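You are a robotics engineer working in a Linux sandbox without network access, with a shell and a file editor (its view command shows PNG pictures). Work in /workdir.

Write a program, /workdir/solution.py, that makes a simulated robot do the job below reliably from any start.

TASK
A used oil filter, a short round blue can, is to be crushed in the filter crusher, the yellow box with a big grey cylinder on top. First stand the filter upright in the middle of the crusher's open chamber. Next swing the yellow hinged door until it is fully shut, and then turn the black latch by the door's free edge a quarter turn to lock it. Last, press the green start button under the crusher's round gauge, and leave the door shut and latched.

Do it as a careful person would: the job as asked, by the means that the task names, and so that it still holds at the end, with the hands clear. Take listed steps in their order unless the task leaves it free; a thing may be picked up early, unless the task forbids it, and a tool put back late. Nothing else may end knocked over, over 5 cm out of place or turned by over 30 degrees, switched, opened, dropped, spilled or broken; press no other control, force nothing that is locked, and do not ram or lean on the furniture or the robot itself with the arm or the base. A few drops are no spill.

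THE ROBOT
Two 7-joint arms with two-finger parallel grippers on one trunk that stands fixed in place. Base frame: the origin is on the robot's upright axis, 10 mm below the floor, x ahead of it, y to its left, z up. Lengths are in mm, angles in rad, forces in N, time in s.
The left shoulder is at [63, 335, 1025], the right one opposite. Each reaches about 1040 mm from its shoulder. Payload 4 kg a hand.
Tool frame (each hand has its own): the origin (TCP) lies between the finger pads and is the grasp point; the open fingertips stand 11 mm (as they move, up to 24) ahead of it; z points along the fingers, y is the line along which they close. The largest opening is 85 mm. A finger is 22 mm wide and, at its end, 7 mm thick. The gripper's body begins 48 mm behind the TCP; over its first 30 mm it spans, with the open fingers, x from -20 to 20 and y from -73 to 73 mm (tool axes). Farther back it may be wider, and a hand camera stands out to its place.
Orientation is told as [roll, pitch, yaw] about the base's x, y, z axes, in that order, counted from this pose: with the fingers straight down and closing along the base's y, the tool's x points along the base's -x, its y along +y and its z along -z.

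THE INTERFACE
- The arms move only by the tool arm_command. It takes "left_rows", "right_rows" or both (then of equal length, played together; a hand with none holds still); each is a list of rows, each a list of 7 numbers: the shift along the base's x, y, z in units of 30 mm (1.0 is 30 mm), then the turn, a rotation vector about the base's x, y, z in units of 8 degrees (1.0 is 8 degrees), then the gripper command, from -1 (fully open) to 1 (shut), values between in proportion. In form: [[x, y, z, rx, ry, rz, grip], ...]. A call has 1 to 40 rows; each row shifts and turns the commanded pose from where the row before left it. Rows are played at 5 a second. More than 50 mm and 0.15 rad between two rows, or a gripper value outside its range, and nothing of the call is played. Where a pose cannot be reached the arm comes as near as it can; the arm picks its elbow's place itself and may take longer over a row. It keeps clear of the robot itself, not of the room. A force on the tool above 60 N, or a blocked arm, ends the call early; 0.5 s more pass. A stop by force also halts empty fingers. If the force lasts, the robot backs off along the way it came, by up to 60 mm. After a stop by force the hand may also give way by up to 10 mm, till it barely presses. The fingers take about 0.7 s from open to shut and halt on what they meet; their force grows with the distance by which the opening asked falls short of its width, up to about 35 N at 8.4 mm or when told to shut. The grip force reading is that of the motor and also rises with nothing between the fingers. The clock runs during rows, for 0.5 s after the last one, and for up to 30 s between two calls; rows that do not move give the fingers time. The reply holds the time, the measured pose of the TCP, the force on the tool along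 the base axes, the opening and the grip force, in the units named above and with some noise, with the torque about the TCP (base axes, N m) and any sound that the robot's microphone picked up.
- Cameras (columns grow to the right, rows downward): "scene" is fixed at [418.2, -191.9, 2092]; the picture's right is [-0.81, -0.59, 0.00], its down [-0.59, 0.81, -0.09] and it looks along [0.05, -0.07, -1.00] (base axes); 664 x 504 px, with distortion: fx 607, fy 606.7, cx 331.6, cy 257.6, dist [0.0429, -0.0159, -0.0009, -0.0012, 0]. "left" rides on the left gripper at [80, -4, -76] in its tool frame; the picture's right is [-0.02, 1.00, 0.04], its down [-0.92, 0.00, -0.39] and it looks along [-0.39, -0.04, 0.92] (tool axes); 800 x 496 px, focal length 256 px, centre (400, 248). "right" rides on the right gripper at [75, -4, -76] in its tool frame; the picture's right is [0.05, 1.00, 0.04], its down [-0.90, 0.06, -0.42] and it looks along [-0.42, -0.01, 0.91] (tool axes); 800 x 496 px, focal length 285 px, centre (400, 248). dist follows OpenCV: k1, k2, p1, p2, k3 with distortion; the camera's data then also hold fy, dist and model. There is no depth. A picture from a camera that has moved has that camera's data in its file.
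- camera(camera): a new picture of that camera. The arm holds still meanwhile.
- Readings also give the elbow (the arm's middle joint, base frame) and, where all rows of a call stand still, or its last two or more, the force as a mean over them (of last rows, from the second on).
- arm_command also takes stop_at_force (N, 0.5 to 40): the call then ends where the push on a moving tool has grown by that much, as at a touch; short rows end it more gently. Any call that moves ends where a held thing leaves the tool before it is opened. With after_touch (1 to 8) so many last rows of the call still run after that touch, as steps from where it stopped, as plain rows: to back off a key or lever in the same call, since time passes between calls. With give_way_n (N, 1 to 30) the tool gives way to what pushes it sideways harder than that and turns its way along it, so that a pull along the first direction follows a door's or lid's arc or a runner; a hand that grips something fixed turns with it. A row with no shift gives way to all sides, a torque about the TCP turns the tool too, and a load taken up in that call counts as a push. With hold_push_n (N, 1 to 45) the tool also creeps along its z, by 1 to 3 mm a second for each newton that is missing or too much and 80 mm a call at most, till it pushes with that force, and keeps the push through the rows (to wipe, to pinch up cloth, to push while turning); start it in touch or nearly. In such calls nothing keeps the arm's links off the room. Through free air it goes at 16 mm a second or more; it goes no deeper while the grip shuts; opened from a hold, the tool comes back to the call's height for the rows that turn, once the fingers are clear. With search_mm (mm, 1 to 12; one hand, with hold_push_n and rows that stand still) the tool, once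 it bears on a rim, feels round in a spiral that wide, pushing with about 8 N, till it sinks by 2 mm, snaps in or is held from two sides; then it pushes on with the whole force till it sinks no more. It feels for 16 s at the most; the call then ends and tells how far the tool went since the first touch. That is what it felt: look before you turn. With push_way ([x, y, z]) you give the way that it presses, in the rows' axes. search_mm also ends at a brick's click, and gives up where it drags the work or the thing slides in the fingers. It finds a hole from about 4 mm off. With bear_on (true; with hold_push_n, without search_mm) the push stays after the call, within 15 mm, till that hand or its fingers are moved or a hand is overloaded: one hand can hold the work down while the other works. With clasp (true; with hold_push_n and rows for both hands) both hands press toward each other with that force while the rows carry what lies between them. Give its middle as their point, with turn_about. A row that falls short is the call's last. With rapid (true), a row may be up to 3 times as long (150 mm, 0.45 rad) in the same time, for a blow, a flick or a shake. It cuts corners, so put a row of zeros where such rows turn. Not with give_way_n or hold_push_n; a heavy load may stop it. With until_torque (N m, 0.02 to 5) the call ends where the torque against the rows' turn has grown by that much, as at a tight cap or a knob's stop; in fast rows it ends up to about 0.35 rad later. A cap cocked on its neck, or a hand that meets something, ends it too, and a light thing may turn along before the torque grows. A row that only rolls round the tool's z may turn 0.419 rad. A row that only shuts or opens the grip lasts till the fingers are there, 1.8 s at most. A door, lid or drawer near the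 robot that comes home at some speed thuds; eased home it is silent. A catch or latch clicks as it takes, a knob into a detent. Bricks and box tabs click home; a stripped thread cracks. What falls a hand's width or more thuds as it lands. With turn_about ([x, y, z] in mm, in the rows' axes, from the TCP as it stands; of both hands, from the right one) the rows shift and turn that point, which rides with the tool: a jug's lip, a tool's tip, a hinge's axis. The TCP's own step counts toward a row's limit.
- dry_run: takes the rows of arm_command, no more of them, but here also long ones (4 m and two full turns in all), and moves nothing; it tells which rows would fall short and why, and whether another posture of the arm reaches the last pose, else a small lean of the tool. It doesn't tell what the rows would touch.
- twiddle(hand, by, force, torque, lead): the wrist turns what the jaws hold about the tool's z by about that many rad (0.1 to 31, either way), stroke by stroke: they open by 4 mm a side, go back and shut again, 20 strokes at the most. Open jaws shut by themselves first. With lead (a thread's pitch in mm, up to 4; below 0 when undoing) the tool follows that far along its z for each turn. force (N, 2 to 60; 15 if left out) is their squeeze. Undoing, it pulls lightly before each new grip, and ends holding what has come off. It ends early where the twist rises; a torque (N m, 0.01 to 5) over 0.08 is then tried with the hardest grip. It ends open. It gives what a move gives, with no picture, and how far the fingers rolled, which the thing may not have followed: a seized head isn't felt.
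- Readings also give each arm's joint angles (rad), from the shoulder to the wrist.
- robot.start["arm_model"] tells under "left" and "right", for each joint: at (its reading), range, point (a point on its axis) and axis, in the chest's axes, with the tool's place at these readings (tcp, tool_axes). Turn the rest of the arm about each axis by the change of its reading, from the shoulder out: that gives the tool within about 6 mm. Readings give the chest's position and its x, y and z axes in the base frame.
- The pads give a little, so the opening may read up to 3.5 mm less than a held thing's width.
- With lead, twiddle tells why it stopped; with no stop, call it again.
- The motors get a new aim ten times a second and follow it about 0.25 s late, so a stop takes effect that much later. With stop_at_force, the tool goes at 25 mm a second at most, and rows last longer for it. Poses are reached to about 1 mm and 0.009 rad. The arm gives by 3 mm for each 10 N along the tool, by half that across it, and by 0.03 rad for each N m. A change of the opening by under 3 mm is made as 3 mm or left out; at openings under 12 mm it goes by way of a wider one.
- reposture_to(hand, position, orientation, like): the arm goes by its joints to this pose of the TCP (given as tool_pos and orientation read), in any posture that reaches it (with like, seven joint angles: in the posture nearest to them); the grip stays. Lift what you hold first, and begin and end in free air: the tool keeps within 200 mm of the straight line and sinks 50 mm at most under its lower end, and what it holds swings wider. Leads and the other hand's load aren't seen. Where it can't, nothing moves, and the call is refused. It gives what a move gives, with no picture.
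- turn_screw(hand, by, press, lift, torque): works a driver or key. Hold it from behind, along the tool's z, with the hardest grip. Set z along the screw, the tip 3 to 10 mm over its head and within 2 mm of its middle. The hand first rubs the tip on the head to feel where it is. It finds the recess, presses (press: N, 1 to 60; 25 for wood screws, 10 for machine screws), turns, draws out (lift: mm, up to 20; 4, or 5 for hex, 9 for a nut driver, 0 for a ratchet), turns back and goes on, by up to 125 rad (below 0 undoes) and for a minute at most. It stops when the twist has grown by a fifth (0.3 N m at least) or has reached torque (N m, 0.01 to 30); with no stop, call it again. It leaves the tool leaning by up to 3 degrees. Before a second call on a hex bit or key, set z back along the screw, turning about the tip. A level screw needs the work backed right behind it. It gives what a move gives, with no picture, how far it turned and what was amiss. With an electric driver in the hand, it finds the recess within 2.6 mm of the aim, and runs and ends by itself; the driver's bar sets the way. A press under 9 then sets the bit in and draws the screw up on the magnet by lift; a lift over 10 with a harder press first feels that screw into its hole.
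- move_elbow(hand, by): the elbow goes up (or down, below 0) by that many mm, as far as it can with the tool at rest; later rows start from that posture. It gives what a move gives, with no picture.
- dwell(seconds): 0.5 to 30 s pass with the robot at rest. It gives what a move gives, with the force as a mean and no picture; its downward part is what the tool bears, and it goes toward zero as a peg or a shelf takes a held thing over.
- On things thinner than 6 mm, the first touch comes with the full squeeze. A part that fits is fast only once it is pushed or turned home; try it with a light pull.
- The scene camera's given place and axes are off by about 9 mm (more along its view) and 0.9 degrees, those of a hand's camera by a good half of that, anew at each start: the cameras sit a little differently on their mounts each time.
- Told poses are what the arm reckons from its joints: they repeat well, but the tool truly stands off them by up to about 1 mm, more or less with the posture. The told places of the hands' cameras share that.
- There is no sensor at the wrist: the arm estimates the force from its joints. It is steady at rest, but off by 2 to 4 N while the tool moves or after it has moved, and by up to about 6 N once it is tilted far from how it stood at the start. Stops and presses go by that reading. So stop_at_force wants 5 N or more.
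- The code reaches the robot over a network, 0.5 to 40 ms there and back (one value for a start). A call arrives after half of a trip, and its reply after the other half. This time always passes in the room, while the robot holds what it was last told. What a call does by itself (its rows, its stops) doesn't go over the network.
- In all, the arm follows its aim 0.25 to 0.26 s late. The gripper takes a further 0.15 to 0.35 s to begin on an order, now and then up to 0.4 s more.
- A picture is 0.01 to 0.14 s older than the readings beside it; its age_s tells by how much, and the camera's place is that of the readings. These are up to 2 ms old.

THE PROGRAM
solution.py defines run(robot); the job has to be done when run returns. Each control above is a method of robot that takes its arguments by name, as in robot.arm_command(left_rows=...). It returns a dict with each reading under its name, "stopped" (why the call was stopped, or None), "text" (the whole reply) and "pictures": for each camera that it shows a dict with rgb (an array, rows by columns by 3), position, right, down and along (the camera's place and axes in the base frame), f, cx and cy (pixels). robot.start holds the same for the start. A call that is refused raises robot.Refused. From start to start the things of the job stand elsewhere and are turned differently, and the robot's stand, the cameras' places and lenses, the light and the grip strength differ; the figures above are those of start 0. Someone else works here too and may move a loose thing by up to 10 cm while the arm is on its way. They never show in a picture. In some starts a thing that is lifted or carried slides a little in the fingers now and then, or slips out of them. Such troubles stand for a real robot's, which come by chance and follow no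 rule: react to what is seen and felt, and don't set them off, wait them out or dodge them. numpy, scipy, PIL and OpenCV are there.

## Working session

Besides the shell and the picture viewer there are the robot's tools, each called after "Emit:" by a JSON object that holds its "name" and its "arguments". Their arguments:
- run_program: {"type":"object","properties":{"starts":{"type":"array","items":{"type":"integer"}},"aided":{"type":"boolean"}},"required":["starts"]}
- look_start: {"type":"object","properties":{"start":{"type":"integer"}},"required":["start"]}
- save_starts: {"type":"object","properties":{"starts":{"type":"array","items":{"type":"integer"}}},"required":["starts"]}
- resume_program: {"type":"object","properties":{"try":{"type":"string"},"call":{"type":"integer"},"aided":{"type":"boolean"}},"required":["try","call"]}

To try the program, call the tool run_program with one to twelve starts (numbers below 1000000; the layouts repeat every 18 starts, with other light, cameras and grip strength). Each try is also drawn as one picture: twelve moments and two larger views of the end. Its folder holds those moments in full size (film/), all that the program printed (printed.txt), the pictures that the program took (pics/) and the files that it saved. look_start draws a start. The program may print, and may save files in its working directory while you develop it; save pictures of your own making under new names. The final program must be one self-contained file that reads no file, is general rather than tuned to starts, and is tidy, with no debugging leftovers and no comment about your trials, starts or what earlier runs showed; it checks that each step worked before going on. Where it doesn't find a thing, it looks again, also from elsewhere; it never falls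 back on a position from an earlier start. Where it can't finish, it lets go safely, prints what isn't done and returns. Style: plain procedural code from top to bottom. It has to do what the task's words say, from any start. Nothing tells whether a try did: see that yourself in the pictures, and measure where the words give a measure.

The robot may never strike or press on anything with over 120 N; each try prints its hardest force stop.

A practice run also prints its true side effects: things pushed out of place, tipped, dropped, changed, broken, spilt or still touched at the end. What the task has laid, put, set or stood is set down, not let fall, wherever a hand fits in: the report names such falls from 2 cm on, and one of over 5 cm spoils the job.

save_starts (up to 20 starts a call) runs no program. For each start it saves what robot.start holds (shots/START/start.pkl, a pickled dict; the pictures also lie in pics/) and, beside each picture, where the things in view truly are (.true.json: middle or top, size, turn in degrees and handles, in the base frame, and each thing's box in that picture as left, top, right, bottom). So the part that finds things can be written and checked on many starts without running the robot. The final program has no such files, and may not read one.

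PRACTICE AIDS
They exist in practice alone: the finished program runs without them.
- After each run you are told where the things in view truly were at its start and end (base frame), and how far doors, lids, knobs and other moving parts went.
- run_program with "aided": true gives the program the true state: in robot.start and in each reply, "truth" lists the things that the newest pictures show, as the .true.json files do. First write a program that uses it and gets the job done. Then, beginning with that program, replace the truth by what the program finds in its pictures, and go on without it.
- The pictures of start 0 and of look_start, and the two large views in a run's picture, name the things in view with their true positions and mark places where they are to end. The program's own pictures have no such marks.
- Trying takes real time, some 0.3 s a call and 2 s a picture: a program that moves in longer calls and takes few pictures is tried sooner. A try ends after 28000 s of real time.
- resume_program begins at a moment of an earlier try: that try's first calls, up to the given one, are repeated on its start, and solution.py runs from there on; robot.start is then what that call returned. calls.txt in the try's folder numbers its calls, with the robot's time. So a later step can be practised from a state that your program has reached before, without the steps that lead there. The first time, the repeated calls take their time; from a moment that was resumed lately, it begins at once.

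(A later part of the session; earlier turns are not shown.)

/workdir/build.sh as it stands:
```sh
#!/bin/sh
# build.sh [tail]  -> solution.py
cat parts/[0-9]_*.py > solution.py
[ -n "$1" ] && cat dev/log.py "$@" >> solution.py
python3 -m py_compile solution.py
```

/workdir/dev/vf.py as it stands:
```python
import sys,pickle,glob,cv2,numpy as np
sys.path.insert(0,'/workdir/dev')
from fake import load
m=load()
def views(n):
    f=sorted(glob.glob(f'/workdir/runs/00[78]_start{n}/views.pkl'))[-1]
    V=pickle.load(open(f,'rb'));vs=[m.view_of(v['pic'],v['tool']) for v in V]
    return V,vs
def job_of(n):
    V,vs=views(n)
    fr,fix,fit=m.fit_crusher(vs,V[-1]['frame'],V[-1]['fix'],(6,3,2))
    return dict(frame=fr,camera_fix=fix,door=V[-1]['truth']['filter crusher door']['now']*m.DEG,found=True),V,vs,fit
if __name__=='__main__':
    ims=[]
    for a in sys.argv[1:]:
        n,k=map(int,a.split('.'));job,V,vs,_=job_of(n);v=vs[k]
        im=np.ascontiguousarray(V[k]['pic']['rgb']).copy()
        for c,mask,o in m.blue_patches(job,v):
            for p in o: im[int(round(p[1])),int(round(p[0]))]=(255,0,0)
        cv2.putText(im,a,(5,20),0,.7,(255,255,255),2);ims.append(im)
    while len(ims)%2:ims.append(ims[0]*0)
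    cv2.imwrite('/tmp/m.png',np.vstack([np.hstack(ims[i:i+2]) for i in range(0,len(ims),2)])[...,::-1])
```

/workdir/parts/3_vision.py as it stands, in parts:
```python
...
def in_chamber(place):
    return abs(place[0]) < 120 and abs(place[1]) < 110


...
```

```bash
cd /workdir && cat parts/5_load.py
```

```text
# ---------------------------------------------------------------- loading the filter

ABOVE_MIDDLE = 7.0      # how far above its middle the filter is held
SIDE_TILT = 10 * DEG    # a steeper hand doesn't fit under the ram
GATE = -175.0           # x at which a carried filter is still clear of the chamber's sill
CHAMBER_PLACE = np.array([-2, 0, FILTER_HEIGHT / 2, 0, 0])
BENCH_PLACES = [np.array([x, y, BENCH + FILTER_HEIGHT / 2, 0, 0]) for x, y in ((-240, -40), (-250, -170), (-340, -60))]


def find_filter(job, last_place):
    """Look where the filter last was, then all over the bench and into the chamber."""
    chamber_sight = (-60, -10, 80), 0, 15
    sights = [((-300, -100, 60), 0, 40), ((-330, 200, 60), -30, 40), chamber_sight,
              ((-260, -250, 60), 0, 45), ((-330, 20, 60), 30, 60), ((-230, 240, 60), 0, 55)]
    if last_place is not None:
        sights.insert(0, chamber_sight if in_chamber(last_place) else ((*last_place[:2], 60), 0, 35))
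    for place, heading, tilt in sights:
        if face(job, place, heading * DEG, tilt * DEG, 170):
            state = see_filter(job, [look(job)], 0.45)
            if state is not None:
                return state
    raise RuntimeError("the filter is nowhere to be seen")


def grasp_of(state, heading, tilt):
    return np.r_[state[:3] + Rotation.from_euler("ZY", state[3:]).apply([0, 0, ABOVE_MIDDLE]), heading, tilt, 0]


def ways_off(job, grasp):
    """The open hand's ways from around the filter to a place with a good view of it, as (dislike, way), liked first."""
    balls = hand_balls(job, OPEN)
    ways = []
    if in_chamber(grasp):
        straight = fill_in([grasp, shifted(grasp, back=58, up=-5)])
        for heading in (0, 45 * DEG):
            outside = [[-195, 0, 70, heading, SIDE_TILT, 0], [-220, -15, 115, heading, 15 * DEG, 0]]
            guess = fill_in([straight[-1], *outside], 25, 0.15)
            loose = np.outer(np.arange(len(guess)) > 0, [0, 1, 1, 1, 1, 0]) > 0
            ways.append(fill_in([*straight[:-1], *relax(job, guess, loose, lambda way: ball_gaps(job, balls, way))]))
    else:
        above = shifted(grasp, back=55, up=85, tilt=12 * DEG * np.cos(grasp[4]))
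        ways.append(fill_in([grasp, shifted(grasp, back=42), above]))
    options = [(awkwardness(job, way, ball_gaps(job, balls, way), 2), way) for way in ways]
    return sorted(options, key=lambda option: option[0])


def carrying_way(job, state, grasp, goal):
    """The way that carries the filter low, and round the door, to just above the goal pose, as (dislike, way)."""
    cargo = (filter_points(state, 12) - grasp[:3]) @ tool_axes(grasp)
    balls = np.vstack([hand_balls(job, 2 * FILTER_RADIUS), np.c_[cargo, np.zeros(len(cargo))]])
    lift = 28 if state[4] else 10
    stations = [grasp[:3] + [0, 0, lift + (6 if state[4] else 0)]]
    if (turn_z(job["door"]) @ (grasp[:3] - HINGE))[0] < 9:
        stations += [HINGE + turn_z(-job["door"]) @ [x, -278, stations[0][2]] for x in (-70, 50)]
    if in_chamber(goal) and not in_chamber(grasp):
        stations += [[GATE - 15, 0, stations[0][2]], [GATE - 1, 0, goal[2] + lift]]
    places = fill_in([np.r_[station, 0, 0, 0] for station in stations + [goal[:3] + [0, 0, lift]]], 25)[:, :3]
    share = np.minimum(np.linspace(0, 1.2, len(places)), 1)[:, None]
    way = np.c_[places, grasp[3:] + share * (goal - grasp)[3:]]
    loose = np.zeros(way.shape, bool)
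    loose[1:-1, [0, 1, 3]] = True
    loose[-1, 3] = not in_chamber(goal)

    def gaps_of(poses):     # reckoned a little higher, since it is meant to pass low over the bench and the floor
        return ball_gaps(job, balls, poses + [0, 0, 4, 0, 0, 0])

    way = fill_in(relax(job, way, loose, gaps_of) if loose.any() else way)
    close_from_the_start = np.maximum(6 - gaps_of(way[0]), 0)
    return awkwardness(job, way, gaps_of(way) + close_from_the_start, 2), way


def moving_options(job, state, tilts, places):
    """Options for standing the filter at one of the places, tagged with the way to it and the way with it."""
    headings = state[3] % (2 * np.pi) - np.array([0, 2 * np.pi]) if state[4] else np.arange(-100, 101, 10) * DEG
    grasps = []
    for heading, tilt in itertools.product(headings, tilts):
        grasp = grasp_of(state, heading, tilt + state[4])
        if ball_gaps(job, hand_balls(job, OPEN), grasp).min() > 2:
            dislike, way = ways_off(job, grasp)[0]
            grasps.append((dislike + 0.5 * abs(heading), way[::-1], grasp, tilt))
    out_of_chamber = ways_off(job, grasp_of(CHAMBER_PLACE, 0, SIDE_TILT))
    for place, (dislike, approach, grasp, tilt) in itertools.product(places, liked_first(grasps)[:14]):
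        strain, carry = carrying_way(job, state, grasp, grasp_of(place, 0, tilt))
        effort, away = (out_of_chamber if in_chamber(place) else ways_off(job, grasp_of(place, carry[-1, 3], tilt)))[0]
        if np.isfinite(strain + effort):
            yield dislike + strain + effort, np.vstack([approach, carry, away]), (approach, carry)


def holding(job):
    return job["opening"] == SHUT and 2 * FILTER_RADIUS - 15 < width_now(job) < 2 * FILTER_RADIUS + 6


def filter_shift(job, state):
    """How far the filter is now seen from the given state, as a change of pose; None if it is no longer there."""
    seen = see_filter(job, [look(job)], 0.4)
    if seen is None or np.linalg.norm(filter_points(seen) - filter_points(state), axis=1).max() > 9:
        return None
    return np.r_[seen[:2] - state[:2], 0, 0, 0, 0]


def sits_as_gripped(job):
    """Whether the far rim of the upright filter's top shows where it should, so that it hasn't slid in the fingers."""
    view, pose = look(job), pose_now(job)
    radius, height = FILTER_RINGS[-1]
    rim = pose[:3] + turn_z(pose[3] + np.linspace(-0.5, 0.5, 9)) @ [radius, 0, height / 2 - ABOVE_MIDDLE]
    below, above = (sample(blueness(view), pixels_of(job, view, rim + [0, 0, rise])) for rise in (-4.5, 4.5))
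    return np.median(below - above) > 0.1


def carry_filter(job, carry):
    """Carry the filter along the way; if it has slid or gets caught, stop where it can stand on the bench."""
    if in_chamber(carry[0]) or not in_chamber(carry[-1]):
        follow(job, carry, stop_at_force=20)
        return
    entry = max(np.argmax(carry[:, 2] > carry[-1, 2] - 0.1), 1)
    if follow(job, carry[:entry + 1], stop_at_force=20) and sits_as_gripped(job):
        if not follow(job, carry[entry + 1:], stop_at_force=12) and holding(job) and pose_now(job)[0] < -50:
            reached = np.linalg.norm(carry[:, :3] - pose_now(job)[:3], axis=1).argmin()
            follow(job, carry[entry:reached + 1][::-1], stop_at_force=25)


def leave_filter(job):
    """Lower the filter, if it is held, till it stands; then let go and draw the hand away."""
    if holding(job):
        pose = pose_now(job)
        lowest = (0 if in_chamber(pose) else BENCH) + FILTER_HEIGHT / 2 + ABOVE_MIDDLE - 8
        follow(job, fill_in([pose, shifted(pose, up=lowest - pose[2])], 1.5), stop_at_force=6)
    set_opening(job, OPEN)
    options = [(dislike + rehearse(job, joints_now(job)[None], way)[0], way) for dislike, way in ways_off(job, pose_now(job))]
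    follow(job, min(options, key=lambda option: option[0])[1])


def move_filter(job, state, approach, carry):
    """From the start of the approach: see that the filter is still there, take it, carry it and set it down."""
    set_opening(job, OPEN)
    shift = filter_shift(job, state)
    if shift is None:
        return
    if (follow(job, approach[:-3] + shift, stop_at_force=12) and filter_shift(job, state) is not None
            and follow(job, approach[-3:] + shift, stop_at_force=12)):
        set_opening(job, SHUT)
        if holding(job):
            carry_filter(job, carry + np.outer(np.linspace(1, 0, len(carry)), shift))
    leave_filter(job)


def load_filter(job):
    """Move the filter till it is seen upright in the chamber's middle; one that can't be taken from the side is first stood clear."""
    state, last_place = see_filter(job, job["views"], 0.3), None
    for _ in range(12):
        if state is None:
            state = find_filter(job, last_place)
        if not state[4] and np.hypot(*state[:2]) < 9:
            return
        ways = None if state[4] else go_to_best(job, moving_options(job, state, [SIDE_TILT], [CHAMBER_PLACE]))
        if ways is None:
            tilts = np.array([10, 20] if state[4] else [10, 35, 60, 80]) * DEG
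            ways = go_to_best(job, moving_options(job, state, tilts, [
                place for place in BENCH_PLACES if state[4] or np.linalg.norm(place - state) > 40]))
        if ways is None:
            raise RuntimeError("the filter is out of the arm's reach")
        move_filter(job, state, *ways)
        state, last_place = see_filter(job, [look(job)], 0.45), state
    raise RuntimeError("the filter would not stay in the middle of the chamber")
```

```bash
cd /workdir && cat parts/6_rest.py dev/tail_full.py dev/lg.sh dev/both.sh dev/plan.py
```

```text
# ---------------------------------------------------------------- door, latch and button

LATCH_OPENING = 24.0
INWARD = np.array([1.0, 0, 0, 0, 0, 0])


def door_options(job):
    """Options for swinging the door nearly shut with the fingertips on the outside of its top rail."""
    balls, tip = hand_balls(job, SHUT), (0, 0, fingertip(SHUT) - 6)
    angles = np.linspace(job["door"] + 15 * DEG, 4 * DEG, int(job["door"] / (7 * DEG)) + 3)
    angles = np.r_[angles[0], angles]
    places = HINGE + np.array([-11, -185, 182]) @ turn_z(angles)
    places[0, 2] += 70

    def gaps_of(way):
        return ball_gaps(job, balls, way, door=np.minimum(angles, job["door"])) + 20 * (balls[:, 2] > -15) + 3

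    for heading, tilt in ((0, 40), (0, 60), (-30, 25), (30, 55), (-45, 50), (0, 75)):
        guess = np.c_[places, np.tile([heading * DEG, tilt * DEG, 0], (len(places), 1))]
        way = relax(job, guess, np.tile([0, 0, 0, 1, 1, 0], (len(guess), 1)) > 0, gaps_of, tip)
        dislike = awkwardness(job, way, gaps_of(way), 4)
        if np.isfinite(dislike):
            yield dislike, fill_in(way), way


def shut_door(job):
    """Swing the door to, then press it home till the fingertips feel it stand where a shut door stands."""
    for force in (10, 25, 40):
        set_opening(job, SHUT)
        way = go_to_best(job, door_options(job))
        if way is None:
            raise RuntimeError("the door is out of the arm's reach")
        if follow(job, fill_in(way, 12)):
            follow(job, fill_in([way[-1], way[-1] + (22 + 0.4 * force) * INWARD], 2), stop_at_force=force)
        pressed = pose_now(job)
        follow(job, fill_in([pressed, shifted(pressed, back=45) - 20 * INWARD]))
        if ball_gaps(job, hand_balls(job, SHUT), pressed, door=0).min() < 4.5:
            job["door"] = 0.0
            return
        job["door"], _ = door_angle(job, [look(job)])
    raise RuntimeError("the door would not shut")


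def latch_options(job):
    """Options for taking the latch by its wing, turning it and leaving it; the hand may lean in the wing's plane."""
    balls, options = hand_balls(job, LATCH_OPENING), []
    for tilt, roll in itertools.product(np.r_[0:36:5, 38:48:2] * DEG, (0, np.pi)):
        depth = 7 - 11 * (np.cos(tilt) + np.sin(tilt))
        grasp = pose_with((0, 0, fingertip(SHUT) - 11), [*(LATCH + [depth, 0, 0]), 0, tilt, roll])
        turns = Rotation.from_rotvec(np.outer(np.linspace(0, -93 * DEG, 20), [1, 0, 0])).as_matrix()
        turning = np.array([pose_from(LATCH + turn @ (grasp[:3] - LATCH), turn @ tool_axes(grasp)) for turn in turns])
        approach, away = fill_in([shifted(grasp, back=45), grasp]), fill_in([turning[-1], shifted(turning[-1], back=40)])
        way = np.vstack([approach, turning, away])
        dislike = tilt + awkwardness(job, way, ball_gaps(job, balls, way, skip="latch"), 1)
        options.append((dislike, way, (approach, turning, away)))
    return liked_first(options)


def lock_latch(job):
    """Turn the latch; it is locked once the hand has made its quarter turn with the wing still flat between the pads."""
    set_opening(job, LATCH_OPENING)
    ways = go_to_best(job, latch_options(job))
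    if ways is None:
        raise RuntimeError("the latch is out of the arm's reach")
    approach, turning, away = ways
    locked = False
    if follow(job, approach, stop_at_force=12) and 5 < set_opening(job, SHUT) < 13:
        follow(job, turning)
        short_by = np.arcsin(tool_axes(pose_now(job))[:, 1] @ tool_axes(turning[0])[:, 1])
        locked = short_by < 3 * DEG and 5 < width_now(job) < 12
    set_opening(job, LATCH_OPENING)
    follow(job, fill_in([pose_now(job), shifted(pose_now(job), back=45)]))
    if not locked:
        raise RuntimeError("the latch would not turn")


def button_options(job):
    """Options for pressing the button with the leading corner of the shut fingertips."""
    balls, options = hand_balls(job, SHUT), []
    for heading, tilt in itertools.product(np.arange(-40, 41, 10) * DEG, np.arange(15, 36, 10) * DEG):
        touch = pose_with((9, 5 * np.sign(heading), fingertip(SHUT)), [*BUTTON, heading, tilt, 0])
        before = touch - [10, 0, 0, 0, 0, 0]
        way = fill_in([shifted(before, back=55, up=55), shifted(before, back=30), before])
        dislike = abs(heading) + tilt + awkwardness(job, way, ball_gaps(job, balls, way, skip="button"), 4)
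        options.append((dislike, np.vstack([way, touch + [15, 0, 0, 0, 0, 0]]), way))
    return liked_first(options)


def press_button(job):
    """Press the button, harder each time, till the gauge shows that the crusher runs."""
    for force in (15, 28, 40):
        set_opening(job, SHUT)
        way = go_to_best(job, button_options(job))
        if way is None:
            raise RuntimeError("the button is out of the arm's reach")
        if follow(job, way):
            follow(job, fill_in([way[-1], way[-1] + (20 + 0.4 * force) * INWARD], 2), stop_at_force=force)
        follow(job, way[::-1])
        if needle_turn(job, look(job)) > 30 * DEG:
            return
    raise RuntimeError("the crusher did not start")


def stand_back(job):
    """Take the hand well clear, see the crusher's stroke out and check that the door has stayed shut."""
    if not face(job, FRONT, 0, 25 * DEG, 200):
        raise RuntimeError("the hand could not be taken clear")
    for _ in range(10):
        view = look(job)
        if needle_turn(job, view) < 30 * DEG:
            break
        job["robot"].dwell(seconds=2)
    if door_angle(job, [view])[0] > 4 * DEG:
        raise RuntimeError("the door has come open again")


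# ---------------------------------------------------------------- the job

STEPS = [("find the crusher", find_crusher), ("stand the filter in the chamber", load_filter),
         ("shut the door", shut_door), ("lock the latch", lock_latch), ("press the start button", press_button),
         ("leave the door shut with the hands clear", stand_back)]


def run(robot):
    start = robot.start
    job = {"robot": robot, "model": start["arm_model"], "readings": dict(start), "dice": np.random.default_rng(0),
           "hand": None, "found": False, "door": 0.0, "views": [],
           "free_above": min(start["left_tool_pos"][2], start["right_tool_pos"][2]) - 55}
    for number, (_, step) in enumerate(STEPS):
        try:
            step(job)
        except (RuntimeError, robot.Refused) as trouble:
            print(f"Stopped: {trouble}. Not done: {'; '.join(name for name, _ in STEPS[number:])}.")
            if job["found"] and holding(job):
                with contextlib.suppress(robot.Refused):
                    leave_filter(job)
            return
    print("Done: the filter is in the chamber, the door is shut and latched, and the crusher was started.")
_wrap('needle_turn', lambda r, *a: print('  needle', r / DEG))
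_wrap('door_angle', lambda r, *a: print('  door_angle', r[0] / DEG, round(r[1], 2)))
_run = run
def run(robot):
    import io, contextlib
    buf = io.StringIO()
    try:
        with contextlib.redirect_stdout(buf): _run(robot)
    finally:
        _save(); open('log.txt', 'w').write(buf.getvalue())
        L = buf.getvalue().split('\n')
        print('\n'.join(l[:150] for l in L if l.startswith(('Done', 'Stopped', '  travel False', '  !!')) and 'as much as was asked' not in l))
        print('seen', ' '.join(l[7:].replace('   ', ' ').replace('  ', ' ').replace(' 0. 0. ', '') for l in L if l.startswith('  seen')), '|', ' '.join(l for l in L if l.startswith('  needle'))[:80], [l for l in L if l.startswith('  door_a')][-1:])
#!/bin/sh
grep -v '^       filter\|^     fit\|^ *$' /workdir/runs/$1/log.txt | sed "s/ door [0-9.]* latch 90.0 btn.*//; s/'stop_at_force': /saf/; s/; the commanded pose.*//; s/  */ /g" | cut -c1-${2:-200}
#!/bin/sh
cd /workdir; export OMP_NUM_THREADS=1
python3 dev/$1 0 1 2 3 4 5 6 7 8 25 > /tmp/a.txt 2>&1 & python3 dev/$1 9 10 11 12 13 14 15 16 17 43 > /tmp/b.txt 2>&1; wait; cat /tmp/a.txt /tmp/b.txt
from fake import *
D=np.array([1,1,1,np.pi/180,np.pi/180,np.pi/180])
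def sh(p):return (p/D).round().astype(int)
def best(m,job,name,opts):
    t=time.time();seen=[]
    bp=m.best_postures
    def w(j,way):
        r=bp(j,way);seen.append(round(float(r[0][0]),1) if r else None);return r
    m.best_postures=w
    tag=m.go_to_best(job,opts);m.best_postures=bp
    print('  ',name,'%.1fs'%(time.time()-t),seen,'FAIL' if tag is None else '',end=' ')
    return tag
if __name__=='__main__':
  for n in map(int,sys.argv[1:]):
    m=load();rb=Fake(m,n);job=newjob(m,rb);T,fr,log=stub(m,n);m.find_crusher(job)
    F=m.from_base(fr,np.array(T['used oil filter']['centre']));st=np.r_[F[:2],15,0,0];print(n,st[:2])
    tag=best(m,job,'load',m.moving_options(job,st,[m.SIDE_TILT],[m.CHAMBER_PLACE]))
    if tag:
        tag=(*tag,m.ways_off(job,m.grasp_of(m.CHAMBER_PLACE,0,m.SIDE_TILT))[0][1]);print(sh(tag[0][-1]),'gate',sh(tag[1][np.argmax(tag[1][:,2]>tag[1][-1,2]-.1)]),'max',sh(tag[1].max(0)),'min',sh(tag[1].min(0)),sh(tag[2][-1]),'reach',[round(m.wrist_reach(job,w).min()) for w in tag]);m.follow(job,np.vstack(tag))
    else:print()
    job['opening']=0;tag=best(m,job,'door',m.door_options(job))
    if tag is not None: print(sh(tag[0]),sh(tag[len(tag)//2]),sh(tag[-1]));m.follow(job,m.fill_in([*tag,m.shifted(tag[-1],back=30)]))
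    else:print()
    job['door']=0;job['opening']=24;tag=best(m,job,'latch',m.latch_options(job))
    if tag:print(sh(tag[0][-1]));m.follow(job,np.vstack(tag))
    else:print()
    job['opening']=0;tag=best(m,job,'button',m.button_options(job))
    if tag is not None:print(sh(tag[-1]))
    else:print()
```

```bash
cd /workdir && python3 - <<'E'
p='parts/5_load.py';s=open(p).read()
s=s.replace("""    loose[-1, 3] = not in_chamber(goal)
""","""    loose[-1, 3] = not in_chamber(goal)
    loose[places[:, 2] > stations[0][2] + 20, 0] = False
""")
open(p,'w').write(s)
E
./build.sh && cat dev/fake.py dev/log.py dev/vz.py && dev/both.sh plan.py | grep -v 'door\|latch\|button'
```

```text
# kinematic stand-in for the robot, for testing the planners offline
import sys,pickle,numpy as np,time
sys.path.insert(0,'/workdir')
from tab import truth
import glob,types
def load():
    m=types.ModuleType('sol');exec(compile(''.join(open(f).read() for f in sorted(glob.glob('/workdir/parts/[0-9]_*.py'))),'/workdir/solution.py','exec'),m.__dict__);return m
np.set_printoptions(precision=1,suppress=True,linewidth=200)
class Fake:
    class Refused(Exception):pass
    def __init__(s,m,n):
        s.m=m;s.start=pickle.load(open(f'/workdir/shots/{n}/start.pkl','rb'));s.r=dict(s.start);s.calls=0;s.moved=0;s.held=0
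        s.j=dict(model=s.start['arm_model'],readings=s.r,frame=np.zeros(4),hand=None);s.aim={}
    def set(s,h,q):
        m=s.m;s.j['hand']=h;s.moved+=abs(q-s.r[h+'_joint angles']).max();t,R,_,_=m.arm_at(s.j,q);s.r[h+'_joint angles']=q;s.r[h+'_tool_pos']=t[0];s.r[h+'_orientation']=m.euler(R[0]@m.FINGERS_DOWN,'xyz');s.r['text']='';return dict(s.r)
    def reposture_to(s,hand,position,orientation,like):
        s.calls+=1;r=s.set(hand,np.array(like));s.aim[hand]=s.m.tool_in_base(s.j);return r
    def dwell(s,seconds):return dict(s.r)
    def arm_command(s,**k):
        m=s.m;s.calls+=1;h='left' if 'left_rows' in k else 'right';s.j['hand']=h;p,R=s.aim.get(h) or m.tool_in_base(s.j)
        for row in np.array(k[h+'_rows']):
            assert np.linalg.norm(row[:3])*30<=50 and np.linalg.norm(row[3:6])*8*m.DEG<=.15,row
            p=p+row[:3]*30;R=m.Rotation.from_rotvec(row[3:6]*8*m.DEG).as_matrix()@R
            q,_=m.solve_arm(s.j,np.array([s.r[h+'_joint angles']]),m.pose_from(p,R),4);lo,hi=m.joint_range(s.j)
            assert (q>lo).all() and (q<hi).all(),q
            s.set(h,q[0]);s.r[h+'_grip_width']=max((1-row[6])*42.5,s.held)
        s.aim[h]=p,R
        return dict(s.r)
def newjob(m,rb):
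    st=rb.start
    return {"robot": rb, "model": st["arm_model"], "readings": dict(st), "dice": np.random.default_rng(0),"hand": None, "found": False, "door": 100*m.DEG,"free_above": min(st["left_tool_pos"][2], st["right_tool_pos"][2]) - 55}
def stub(m,n):
    T=truth(n);fr=np.r_[T['filter crusher chamber']['top'],np.radians(T['filter crusher chamber']['yaw']+90)];log=[]
    m.look=lambda job:log.append(m.pose_now({**job,'frame':fr})/[1,1,1,m.DEG,m.DEG,m.DEG])
    m.spot_crusher=lambda v:(fr,np.zeros(6));m.fit_crusher=lambda *a:(fr,np.zeros(6),1);m.door_angle=lambda j,v:(T['filter crusher door']['now']*m.DEG,1)
    return T,fr,log
if __name__=='__main__':
  for n in map(int,sys.argv[1:]):
    m=load();rb=Fake(m,n);job=newjob(m,rb);T,fr,log=stub(m,n);t=time.time()
    b=np.degrees(m.crusher_bearings(job)[:2])
    m.find_crusher(job)
    print(n,b,round(np.degrees(np.arctan2(fr[1],fr[0]))),'t %.1f'%(time.time()-t),rb.calls,round(rb.moved,1),*[l[:5].round().astype(int) for l in log])


import pickle as _pk, time as _tm
np.set_printoptions(precision=1, suppress=True, linewidth=200)
_V = []
_J = {}
def _wrap(name, after):
    f = globals()[name]
    def g(*a, **k):
        r = f(*a, **k)
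        after(r, *a, **k)
        return r
    globals()[name] = g
def _truth(job):
    T = _J.setdefault('T', {})
    for t in job['readings'].get('truth') or []: T[t['name']] = t
    return T
def _look(job):
    _J['job'] = job
    keep(job, job["robot"].dwell(seconds=0.6))
    r = job["robot"].camera(camera=job["hand"]); pic = r["pictures"][job["hand"]]
    if 'truth' in r: job['readings']['truth'] = r['truth']
    _V.append(dict(pic=pic, tool=tool_in_base(job), frame=job['frame'].copy(), fix=job['camera_fix'].copy(), door=job['door'], truth=dict(_truth(job)), clock=job['readings']['clock']))
    print('  look', len(_V) - 1, 't', job['readings']['clock'], pose_now(job) / [1, 1, 1, DEG, DEG, DEG], 'q', joints_now(job))
    return view_of(pic, tool_in_base(job))
look = _look
def _keep(r, job, reply):
    _truth(job)
    ex = [l for l in reply['text'].split('\n') if not l.startswith(('left_', 'right_', 'chest', 'clock', 'stops so far')) and 'joints allow' not in l]
    if ex: print('  !!', reply.get('clock'), [e[:160] for e in ex])
_wrap('keep', _keep)
_wrap('travel', lambda r, job, goal: (None if r and np.abs(joints_now(job) - goal).max() < .1 else print('  travel', r, joints_now(job) - goal)))
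def _save():
    _pk.dump(_V, open('views.pkl', 'wb'))
_D = np.array([1, 1, 1, DEG, DEG, DEG])
def _state(job):
    T = _truth(job); h = job['hand']; R = job['readings']
    s = 't %.1f %s w %.1f F %s M %s' % (R['clock'], pose_now(job) / _D, width_now(job), np.array(R[h + '_ft_force']) @ turn_z(job['frame'][3]), np.array(R[h + '_ft_torque']) @ turn_z(job['frame'][3]))
    if 'used oil filter' in T: s += ' | filter %s' % from_base(job['frame'], np.array(T['used oil filter']['centre']))
    for k, n in (('door', 'filter crusher door'), ('latch', 'filter crusher door latch'), ('btn', 'filter crusher start button'), ('ndl', 'oil filter crusher gauge needle'), ('ram', 'crusher ram')):
        if n in T: s += ' %s %.1f' % (k, T[n]['now'])
    return s
_wrap('play', lambda r, job, rows, **k: print('  play', len(rows), {a: b for a, b in k.items() if 'rows' not in a}, r, _state(job)))
_wrap('look', lambda r, job: print('     ', _state(job).partition('|')[2]))
_wrap('see_filter', lambda r, job, *a: print('  seen', r))
_wrap('fit_filter', lambda r, job, v, p, s, f: print('     fit %.2f' % r[0], r[1]) if r[0] > .3 and len(f) != 3 else None)
def _newjob(robot):
    start = robot.start
    return {"robot": robot, "model": start["arm_model"], "readings": dict(start), "dice": np.random.default_rng(0),
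           "hand": None, "found": False, "door": 100 * DEG,
           "free_above": min(start["left_tool_pos"][2], start["right_tool_pos"][2]) - 55}
from vf import *
ims=[]
def get(a):
    r,k=a.split('.');V=pickle.load(open(f'/workdir/runs/{r}/views.pkl','rb'))[int(k)]
    return V,m.view_of(V['pic'],V['tool']),dict(frame=V['frame'],camera_fix=V['fix'],door=V['door'],found=True)
if __name__=='__main__':
  for a in sys.argv[1:]:
    V,v,job=get(a)
    F=m.from_base(job['frame'],np.array(V['truth']['used oil filter']['centre'])) if 'used oil filter' in V['truth'] else np.array([0,0,25])
    px=m.pixels_of(job,v,m.filter_points(np.r_[F[:2],F[2]+20,0,0]));c=(px.max(0)+px.min(0))/2;r=np.ptp(px,axis=0).max()*.75;S=160/r
    M=np.array([[S,0,160-S*c[0]],[0,S,160-S*c[1]]])
    im=cv2.warpAffine(v['image'],M,(320,320),flags=cv2.INTER_CUBIC);R,G,B=np.moveaxis(im,-1,0);bl=(B-(R+G)/2)/(R+G+B+20)
    im=(255*(np.clip(im,0,255)/255)**.6).astype(np.uint8)
    for _,mask,o in m.blue_patches(job,v):
        for p in o: cv2.circle(im,tuple(((p-c)*S+160).astype(int).tolist()),1,(255,0,0),-1)
    cv2.polylines(im,[cv2.convexHull(((px-c)*S+160).astype(np.int32))],True,(0,255,0))
    cv2.putText(im,a,(5,20),0,.6,(255,255,255),1);ims+=[im,cv2.applyColorMap(np.clip(128+bl*320,0,255).astype(np.uint8),cv2.COLORMAP_JET)]
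    print(a,F,m.see_filter(job,[v]))
  while len(ims)%4:ims.append(ims[0]*0)
  cv2.imwrite('/tmp/m.png',np.vstack([np.hstack(ims[i:i+4]) for i in range(0,len(ims),4)])[...,::-1])
0 [-182.6 -289. ]
   load 1.0s [0.3]  [-183 -289   22    0   10    0] gate [-176    0   62    0   10    0] max [-2  0 62  0 10  0] min [-190 -289   32    0   10    0] [-220  -15  115    0   15    0] reach [324, 365, 427]
1 [-311.  -116.4]
   load 1.9s [0.6, 0.7, 0.7]  [-311 -116   22  -20   10    0] gate [-176    0   62   -7   10    0] max [-2  0 62  0 10  0] min [-311 -116   32  -20   10    0] [-220  -15  115    0   15    0] reach [298, 316, 379]
2 [-342.9 -115.4]
   load 2.1s [0.8, 0.7, 0.8]  [-343 -115   22  -30   10    0] gate [-176    0   62   -8   10    0] max [-2  0 62  2 10  0] min [-343 -115   32  -30   10    0] [-220  -15  115    0   15    0] reach [340, 346, 387]
3 [-379.9   19.8]
   load 2.2s [0.7, 0.8, 0.8]  [-380   20   22  -10   10    0] gate [-176    0   62   -3   10    0] max [-2 20 62  0 10  0] min [-380    0   32  -10   10    0] [-220  -15  115    0   15    0] reach [314, 317, 338]
4 [-354.1 -118.8]
   load 2.4s [0.7, 0.8, 0.8]  [-354 -119   22  -30   10    0] gate [-176    0   62   -7   10    0] max [-2  0 62  1 10  0] min [-354 -119   32  -30   10    0] [-220  -15  115    0   15    0] reach [328, 330, 369]
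5 [-362.2   85.7]
   load 2.0s [0.6, 0.7, 0.6]  [-362   86   22    0   10    0] gate [-176    0   62    1   10    0] max [-2 86 62  2 10  0] min [-362    0   32    0   10    0] [-220  -15  115    0   15    0] reach [372, 387, 403]
6 [-365.6  -80.7]
   load 3.1s [0.9, 0.9, 1.0]  [-366  -81   22  -30   10    0] gate [-176    0   62   -8   10    0] max [-2  0 62  1 10  0] min [-366  -81   32  -30   10    0] [-220  -15  115    0   15    0] reach [328, 328, 324]
7 [-287.8   19.5]
   load 2.9s [2.0, 2.0, 2.1]  [-288   20   22   70   10    0] gate [-176   10   62   45   10    0] max [-2 20 62 70 10  0] min [-288    0   32    0   10    0] [-220  -28  124  -23   39    0] reach [321, 266, 264]
8 [-381.9  183.2]
   load 3.5s [1.1, 1.3, 3.0]  [-382  183   22    0   10    0] gate [-176   -6   62    1   10    0] max [ -2 225  62   1  10   0] min [-427   -8   32    0   10    0] [-220  -15  115    0   15    0] reach [460, 364, 407]
25 [-287.1   20.3]
   load 2.8s [2.0, 2.0, 2.1]  [-287   20   22   70   10    0] gate [-176   11   62   45   10    0] max [-2 20 62 70 10  0] min [-287    0   32    0   10    0] [-220  -28  125  -23   40    0] reach [320, 270, 263]
9 [-330.3 -216.8]
   load 1.7s [0.7, 0.4]  [-330 -217   22  -40   10    0] gate [-176    0   62   -9   10    0] max [-2  0 62  0 10  0] min [-330 -217   32  -40   10    0] [-220  -15  115    0   15    0] reach [307, 312, 361]
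10 [-285.4  -61.4]
   load 0.8s [0.5]  [-285  -61   22    0   10    0] gate [-176    0   62    0   10    0] max [-2  0 62  0 10  0] min [-285  -61   32    0   10    0] [-220  -15  115    0   15    0] reach [297, 334, 424]
11 [-288.3 -168.2]
   load 2.5s [1.2, 1.3, 1.3]  [-288 -168   22  -30   10    0] gate [-176    0   62   -9   10    0] max [-2  0 62  0 10  0] min [-288 -168   32  -30   10    0] [-220  -15  115    0   15    0] reach [320, 331, 361]
12 [-221.6 -242.4]
   load 1.7s [0.6, 0.4]  [-222 -242   22   20   10    0] gate [-176    0   62    5   10    0] max [-2  0 62 20 10  0] min [-222 -242   32    0   10    0] [-220  -15  115    0   15    0] reach [325, 348, 412]
13 [-336.9 -238.5]
   load 2.1s [2.4, 0.4]  [-337 -239   22   40   10    0] gate [-176   -3   62   15   10    0] max [-2  0 62 40 10  0] min [-337 -239   32    0   10    0] [-220  -15  115    0   15    0] reach [297, 282, 305]
14 [-192.4   14.8]
   load 2.0s [0.5, 0.6, 0.4]  [-192   15   22    0   10    0] gate [-176    0   62    0   10    0] max [-2 15 62  0 10  0] min [-192    0   32   -1   10    0] [-220  -15  115    0   15    0] reach [371, 401, 382]
15 [-291.8 -213.9]
   load 2.3s [1.0, 1.3, 0.9]  [-292 -214   22  -40   10    0] gate [-176   -7   62  -10   10    0] max [-2  0 62  0 10  0] min [-292 -214   32  -40   10    0] [-220  -15  115    0   15    0] reach [313, 319, 332]
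16 [-193.1  -61.4]
   load 0.8s [0.5]  [-193  -61   22    0   10    0] gate [-176    0   62    0   10    0] max [-2  0 62  0 10  0] min [-193  -61   32   -1   10    0] [-220  -15  115    0   15    0] reach [342, 379, 394]
17 [-275.4 -128.5]
   load 1.8s [0.6, 0.6, 0.7]  [-275 -129   22  -20   10    0] gate [-176    0   62   -7   10    0] max [-2  0 62  0 10  0] min [-275 -129   32  -20   10    0] [-220  -15  115    0   15    0] reach [307, 322, 368]
43 [-287.1   20.3]
   load 2.9s [2.0, 2.0, 2.1]  [-287   20   22   70   10    0] gate [-176   11   62   45   10    0] max [-2 20 62 70 10  0] min [-287    0   32    0   10    0] [-220  -37  124  -27   37    0] reach [321, 272, 263]
```

```bash
cd /workdir && sed -i 's/m.see_filter(job,\[v\]))/m.see_filter(job,[v],0.3))/' dev/vz.py && ./build.sh dev/tail_full.py && echo ok
```

```text
ok
```

Emit:
{"name": "run_program", "arguments": {"starts": [3,7,4,5,13,16], "aided": true}}

```text
start 3: the program ran to its end; ended at 168 s after 79 calls; force stops 0; side effects: none; picture: runs/012_start3/film.png
truly, at the start (base frame, mm): used oil filter middle [461.0, -95.0, 903.0], turned 78.0 degrees; filter crusher chamber top [840.0, -128.0, 908.0], turned -92.0 degrees; filter crusher door middle [590.0, -1.0, 1000.0], turned to 97.1 degrees (shut 0.0, open 110.0); filter crusher door latch middle [680.0, -249.0, 1099.0], turned to 90.0 degrees (shut 0.0, open 90.0); filter crusher start button middle [707.0, -278.0, 948.0], slid to -0.0 (shut 0.0, open 5.0); filter dome middle [461.0, -95.0, 942.0], slid to 0.0 (shut 0.0, open 38.0); oil filter crusher gauge needle middle [691.0, -271.0, 1022.0], turned to -0.0 degrees (shut 0.0, open 270.0)
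truly, at the end (base frame, mm): used oil filter middle [838.0, -131.0, 933.0], turned 88.0 degrees; filter crusher chamber top [840.0, -128.0, 908.0], turned -92.0 degrees; filter crusher door middle [707.0, -127.0, 1000.0], turned to -0.0 degrees (shut 0.0, open 110.0); filter crusher door latch middle [680.0, -243.0, 1094.0], turned to -0.0 degrees (shut 0.0, open 90.0); filter crusher start button middle [707.0, -278.0, 948.0], slid to -0.0 (shut 0.0, open 5.0); oil filter crusher gauge needle middle [691.0, -271.0, 1022.0], turned to 0.0 degrees (shut 0.0, open 270.0); crusher ram middle [840.0, -128.0, 1089.0], slid to 0.1 (shut 0.0, open 85.0); filter dome middle [838.0, -131.0, 934.0], slid to 38.0 (shut 0.0, open 38.0)
truly, parts that move: filter crusher door turns from 0 (shut) to 110 (open) degrees: 97.1 at the start, -0 to 97.1 on the way, -0 at the end; filter crusher door latch turns from 0 (shut) to 90 (open) degrees: 90 at the start, -0 to 90 on the way, -0 at the end; filter crusher start button slides from 0 (shut) to 5 (open) mm: -0 at the start, -0 to 4.5 on the way, -0 at the end; filter dome slides from 0 (shut) to 38 (open) mm: 0 at the start, 0 to 38 on the way, 38 at the end; oil filter crusher gauge needle turns from 0 (shut) to 270 (open) degrees: -0 at the start, -0 to 168 on the way, 0 at the end; screenwash tap turns from 0 (shut) to 90 (open) degrees: -0 at the start, -0 to -0 on the way, -0 at the end; crusher ram slides from 0 (shut) to 85 (open) mm: 0.1 at the start, 0.1 to 79.6 on the way, 0.1 at the end
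Done: the filter is in the chamber, the door is shut and latched, and the crusher was started.
seen [-382. 18.5 15.  0.  0. ] [-382.2 18.6 15.  0.  0. ] [-381.8 18.1 15.  0.  0. ] [-0.8 -3.2 45.] |   needle 168.0   needle 0.0 ['  door_angle -1.0 0.53']

start 7: the program ran to its end; ended at 194 s after 93 calls; force stops 0; side effects: none; picture: runs/012_start7/film.png
truly, at the start (base frame, mm): used oil filter middle [326.0, -541.0, 896.0], turned -124.0 degrees; filter crusher chamber top [496.0, -774.0, 901.0], turned -140.0 degrees; filter crusher door middle [416.0, -506.0, 994.0], turned to 95.6 degrees (shut 0.0, open 110.0); filter crusher door latch middle [298.0, -738.0, 1093.0], turned to 90.0 degrees (shut 0.0, open 90.0); filter crusher start button middle [295.0, -778.0, 941.0], slid to -0.0 (shut 0.0, open 5.0); filter dome middle [326.0, -541.0, 936.0], slid to 0.0 (shut 0.0, open 38.0); oil filter crusher gauge needle middle [289.0, -762.0, 1015.0], turned to -0.0 degrees (shut 0.0, open 270.0); crusher ram middle [496.0, -774.0, 1083.0], slid to 0.1 (shut 0.0, open 85.0)
truly, at the end (base frame, mm): used oil filter middle [494.0, -773.0, 926.0], turned 167.0 degrees; filter crusher door middle [406.0, -676.0, 994.0], turned to -0.0 degrees (shut 0.0, open 110.0); filter crusher door latch middle [302.0, -735.0, 1087.0], turned to -0.0 degrees (shut 0.0, open 90.0); filter crusher start button middle [295.0, -778.0, 941.0], slid to -0.0 (shut 0.0, open 5.0); oil filter crusher gauge needle middle [289.0, -762.0, 1015.0], turned to 0.0 degrees (shut 0.0, open 270.0); filter dome middle [494.0, -773.0, 928.0], slid to 38.0 (shut 0.0, open 38.0)
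truly, parts that move: filter crusher door turns from 0 (shut) to 110 (open) degrees: 95.6 at the start, -0 to 95.6 on the way, -0 at the end; filter crusher door latch turns from 0 (shut) to 90 (open) degrees: 90 at the start, -0 to 90 on the way, -0 at the end; filter crusher start button slides from 0 (shut) to 5 (open) mm: -0 at the start, -0 to 5 on the way, -0 at the end; filter dome slides from 0 (shut) to 38 (open) mm: 0 at the start, 0 to 38 on the way, 38 at the end; oil filter crusher gauge needle turns from 0 (shut) to 270 (open) degrees: -0 at the start, -0 to 168 on the way, 0 at the end; crusher ram slides from 0 (shut) to 85 (open) mm: 0.1 at the start, 0.1 to 0.1 on the way, 0.1 at the end
  !! 139.7 ['heard: click']
Done: the filter is in the chamber, the door is shut and latched, and the crusher was started.
seen [-287. 22. 15. 0. 0.] [-288. 23.2 15.  0.  0. ] [-287.6 24. 15.  0.  0. ] None [-0.2 -1.1 45.] |   needle 165.0   needle 0.0 ['  door_angle -0.25 0.54']

start 4: the program ran to its end; ended at 182 s after 87 calls; force stops 0; side effects: none; picture: runs/012_start4/film.png
truly, at the start (base frame, mm): used oil filter middle [514.0, -207.0, 900.0], turned 110.0 degrees; filter crusher chamber top [866.0, -82.0, 905.0], turned -89.0 degrees; filter crusher door middle [610.0, 46.0, 998.0], turned to 105.2 degrees (shut 0.0, open 110.0); filter crusher door latch middle [713.0, -211.0, 1096.0], turned to 90.0 degrees (shut 0.0, open 90.0); filter crusher start button middle [742.0, -239.0, 945.0], slid to -0.0 (shut 0.0, open 5.0); filter dome middle [514.0, -207.0, 939.0], slid to 0.0 (shut 0.0, open 38.0)
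truly, at the end (base frame, mm): used oil filter middle [856.0, -84.0, 930.0], turned 141.0 degrees; filter crusher chamber top [866.0, -82.0, 905.0], turned -89.0 degrees; filter crusher door middle [733.0, -88.0, 998.0], turned to -0.0 degrees (shut 0.0, open 110.0); filter crusher door latch middle [713.0, -206.0, 1091.0], turned to -0.0 degrees (shut 0.0, open 90.0); filter crusher start button middle [742.0, -239.0, 945.0], slid to -0.0 (shut 0.0, open 5.0); oil filter crusher gauge needle middle [725.0, -233.0, 1019.0], turned to 0.0 degrees (shut 0.0, open 270.0); crusher ram middle [866.0, -82.0, 1086.0], slid to 0.1 (shut 0.0, open 85.0); filter dome middle [856.0, -84.0, 931.0], slid to 38.0 (shut 0.0, open 38.0)
truly, parts that move: filter crusher door turns from 0 (shut) to 110 (open) degrees: 105.2 at the start, -0 to 105.2 on the way, -0 at the end; filter crusher door latch turns from 0 (shut) to 90 (open) degrees: 90 at the start, -0 to 90 on the way, -0 at the end; filter crusher start button slides from 0 (shut) to 5 (open) mm: -0 at the start, -0 to 5 on the way, -0 at the end; filter dome slides from 0 (shut) to 38 (open) mm: 0 at the start, 0 to 38 on the way, 38 at the end; oil filter crusher gauge needle turns from 0 (shut) to 270 (open) degrees: -0 at the start, -0 to 168 on the way, 0 at the end; crusher ram slides from 0 (shut) to 85 (open) mm: 0.1 at the start, 0.1 to 79.6 on the way, 0.1 at the end
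  !! 127.3 ['heard: click']
Done: the filter is in the chamber, the door is shut and latched, and the crusher was started.
seen [-354.9 -118. 15.  0.  0. ] [-354.2 -118.7 15.  0.  0. ] [-354. -119.4 15.  0.  0. ] [-8.4 -2.2 45.] |   needle 168.0   needle 0.0 ['  door_angle -1.25 0.49']

start 5: the program ran to its end; ended at 189 s after 88 calls; force stops 0; side effects: none; picture: runs/012_start5/film.png
truly, at the start (base frame, mm): used oil filter middle [510.0, 38.0, 906.0], turned -163.0 degrees; filter crusher chamber top [875.0, -35.0, 911.0], turned -88.0 degrees; filter crusher door middle [619.0, 96.0, 1003.0], turned to 108.7 degrees (shut 0.0, open 110.0); filter crusher door latch middle [723.0, -167.0, 1102.0], turned to 90.0 degrees (shut 0.0, open 90.0); filter crusher start button middle [753.0, -194.0, 951.0], slid to -0.0 (shut 0.0, open 5.0); filter dome middle [510.0, 38.0, 945.0], slid to 0.0 (shut 0.0, open 38.0)
truly, at the end (base frame, mm): used oil filter middle [871.0, -37.0, 936.0], turned -163.0 degrees; filter crusher chamber top [875.0, -35.0, 911.0], turned -88.0 degrees; filter crusher door middle [742.0, -43.0, 1003.0], turned to -0.0 degrees (shut 0.0, open 110.0); filter crusher door latch middle [723.0, -162.0, 1097.0], turned to -0.0 degrees (shut 0.0, open 90.0); filter crusher start button middle [753.0, -194.0, 951.0], slid to -0.0 (shut 0.0, open 5.0); oil filter crusher gauge needle middle [736.0, -189.0, 1025.0], turned to 0.0 degrees (shut 0.0, open 270.0); filter dome middle [871.0, -37.0, 937.0], slid to 38.0 (shut 0.0, open 38.0)
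truly, parts that move: filter crusher door turns from 0 (shut) to 110 (open) degrees: 108.7 at the start, 0 to 108.7 on the way, -0 at the end; filter crusher door latch turns from 0 (shut) to 90 (open) degrees: 90 at the start, -0 to 90 on the way, -0 at the end; filter crusher start button slides from 0 (shut) to 5 (open) mm: -0 at the start, -0 to 5 on the way, -0 at the end; filter dome slides from 0 (shut) to 38 (open) mm: 0 at the start, 0 to 38 on the way, 38 at the end; oil filter crusher gauge needle turns from 0 (shut) to 270 (open) degrees: -0 at the start, -0 to 168 on the way, 0 at the end; crusher ram slides from 0 (shut) to 85 (open) mm: 0.1 at the start, 0.1 to 79.6 on the way, 0.1 at the end
  !! 131.7 ['heard: click']
Done: the filter is in the chamber, the door is shut and latched, and the crusher was started.
seen [-362.3 83.9 15.  0.  0. ] [-362.8 85.4 15.  0.  0. ] [-363.7 85.1 15.  0.  0. ] [-4.3 -1.2 45.] |   needle 168.0   needle 0.0 ['  door_angle -0.5 0.47']

start 13: the program ran to its end; ended at 175 s after 82 calls; force stops 0; side effects: none; picture: runs/012_start13/film.png
truly, at the start (base frame, mm): used oil filter middle [461.0, -413.0, 901.0], turned -152.0 degrees; filter crusher chamber top [821.0, -211.0, 906.0], turned -96.0 degrees; filter crusher door middle [582.0, -58.0, 998.0], turned to 103.0 degrees (shut 0.0, open 110.0); filter crusher door latch middle [654.0, -321.0, 1097.0], turned to 90.0 degrees (shut 0.0, open 90.0); filter crusher start button middle [679.0, -352.0, 946.0], slid to -0.0 (shut 0.0, open 5.0); filter dome middle [461.0, -413.0, 940.0], slid to 0.0 (shut 0.0, open 38.0); oil filter crusher gauge needle middle [664.0, -345.0, 1020.0], turned to -0.0 degrees (shut 0.0, open 270.0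)
truly, at the end (base frame, mm): used oil filter middle [819.0, -211.0, 931.0], turned 169.0 degrees; filter crusher chamber top [821.0, -211.0, 906.0], turned -96.0 degrees; filter crusher door middle [688.0, -201.0, 998.0], turned to -0.0 degrees (shut 0.0, open 110.0); filter crusher door latch middle [654.0, -316.0, 1092.0], turned to -0.0 degrees (shut 0.0, open 90.0); filter crusher start button middle [679.0, -352.0, 946.0], slid to -0.0 (shut 0.0, open 5.0); oil filter crusher gauge needle middle [664.0, -345.0, 1020.0], turned to 0.0 degrees (shut 0.0, open 270.0); crusher ram middle [821.0, -211.0, 1087.0], slid to 0.1 (shut 0.0, open 85.0); filter dome middle [819.0, -211.0, 932.0], slid to 38.0 (shut 0.0, open 38.0)
truly, parts that move: filter crusher door turns from 0 (shut) to 110 (open) degrees: 103 at the start, -0 to 103 on the way, -0 at the end; filter crusher door latch turns from 0 (shut) to 90 (open) degrees: 90 at the start, -0 to 90 on the way, -0 at the end; filter crusher start button slides from 0 (shut) to 5 (open) mm: -0 at the start, -0 to 5 on the way, -0 at the end; filter dome slides from 0 (shut) to 38 (open) mm: 0 at the start, 0 to 38 on the way, 38 at the end; oil filter crusher gauge needle turns from 0 (shut) to 270 (open) degrees: -0 at the start, -0 to 168 on the way, 0 at the end; crusher ram slides from 0 (shut) to 85 (open) mm: 0.1 at the start, 0.1 to 79.6 on the way, 0.1 at the end
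Done: the filter is in the chamber, the door is shut and latched, and the crusher was started.
seen [-337.5 -239.3 15.  0.  0. ] [-338. -238. 15. 0. 0.] [-337.8 -237.1 15.  0.  0. ] [ 0.1 -0.7 45.] |   needle 171.0   needle 0.0 ['  door_angle -0.75 0.52']

start 16: the program ran to its end; ended at 179 s after 87 calls; force stops 0; side effects: none; picture: runs/012_start16/film.png
truly, at the start (base frame, mm): used oil filter middle [692.0, -107.0, 913.0], turned -123.0 degrees; filter crusher chamber top [879.0, -29.0, 918.0], turned -85.0 degrees; filter crusher door middle [616.0, 84.0, 1011.0], turned to 106.1 degrees (shut 0.0, open 110.0); filter crusher door latch middle [734.0, -168.0, 1109.0], turned to 90.0 degrees (shut 0.0, open 90.0); filter crusher start button middle [765.0, -194.0, 958.0], slid to -0.0 (shut 0.0, open 5.0)
truly, at the end (base frame, mm): used oil filter middle [879.0, -28.0, 943.0], turned -123.0 degrees; filter crusher chamber top [879.0, -29.0, 918.0], turned -85.0 degrees; filter crusher door middle [747.0, -44.0, 1011.0], turned to -0.0 degrees (shut 0.0, open 110.0); filter crusher door latch middle [734.0, -163.0, 1104.0], turned to -0.0 degrees (shut 0.0, open 90.0); filter crusher start button middle [765.0, -194.0, 958.0], slid to -0.0 (shut 0.0, open 5.0); oil filter crusher gauge needle middle [748.0, -189.0, 1032.0], turned to 0.0 degrees (shut 0.0, open 270.0); crusher ram middle [879.0, -29.0, 1099.0], slid to 0.1 (shut 0.0, open 85.0); filter dome middle [879.0, -28.0, 944.0], slid to 38.0 (shut 0.0, open 38.0); screenwash tap middle [589.0, 675.0, 1248.0], turned to -0.0 degrees (shut 0.0, open 90.0)
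truly, parts that move: filter crusher door turns from 0 (shut) to 110 (open) degrees: 106.1 at the start, 0 to 106.1 on the way, -0 at the end; filter crusher door latch turns from 0 (shut) to 90 (open) degrees: 90 at the start, -0 to 90 on the way, -0 at the end; filter crusher start button slides from 0 (shut) to 5 (open) mm: -0 at the start, -0 to 5 on the way, -0 at the end; filter dome slides from 0 (shut) to 38 (open) mm: 0 at the start, 0 to 38 on the way, 38 at the end; oil filter crusher gauge needle turns from 0 (shut) to 270 (open) degrees: -0 at the start, -0 to 168 on the way, 0 at the end; crusher ram slides from 0 (shut) to 85 (open) mm: 0.1 at the start, 0.1 to 79.6 on the way, 0.1 at the end; battery charger power switch turns from 0 (shut) to 90 (open) degrees: -0 at the start, -0 to -0 on the way, -0 at the end; screenwash tap turns from 0 (shut) to 90 (open) degrees: -0 at the start, -0 to -0 on the way, -0 at the end
  !! 120.8 ['heard: click']
Done: the filter is in the chamber, the door is shut and latched, and the crusher was started.
seen [-193.1 -62.6 15.  0.  0. ] [-192.5 -62.5 15.  0.  0. ] [-191.9 -62.9 15.  0.  0. ] [ 2.4 1.8 45.] |   needle 168.0   needle 0.0 ['  door_angle -0.75 0.61']
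```

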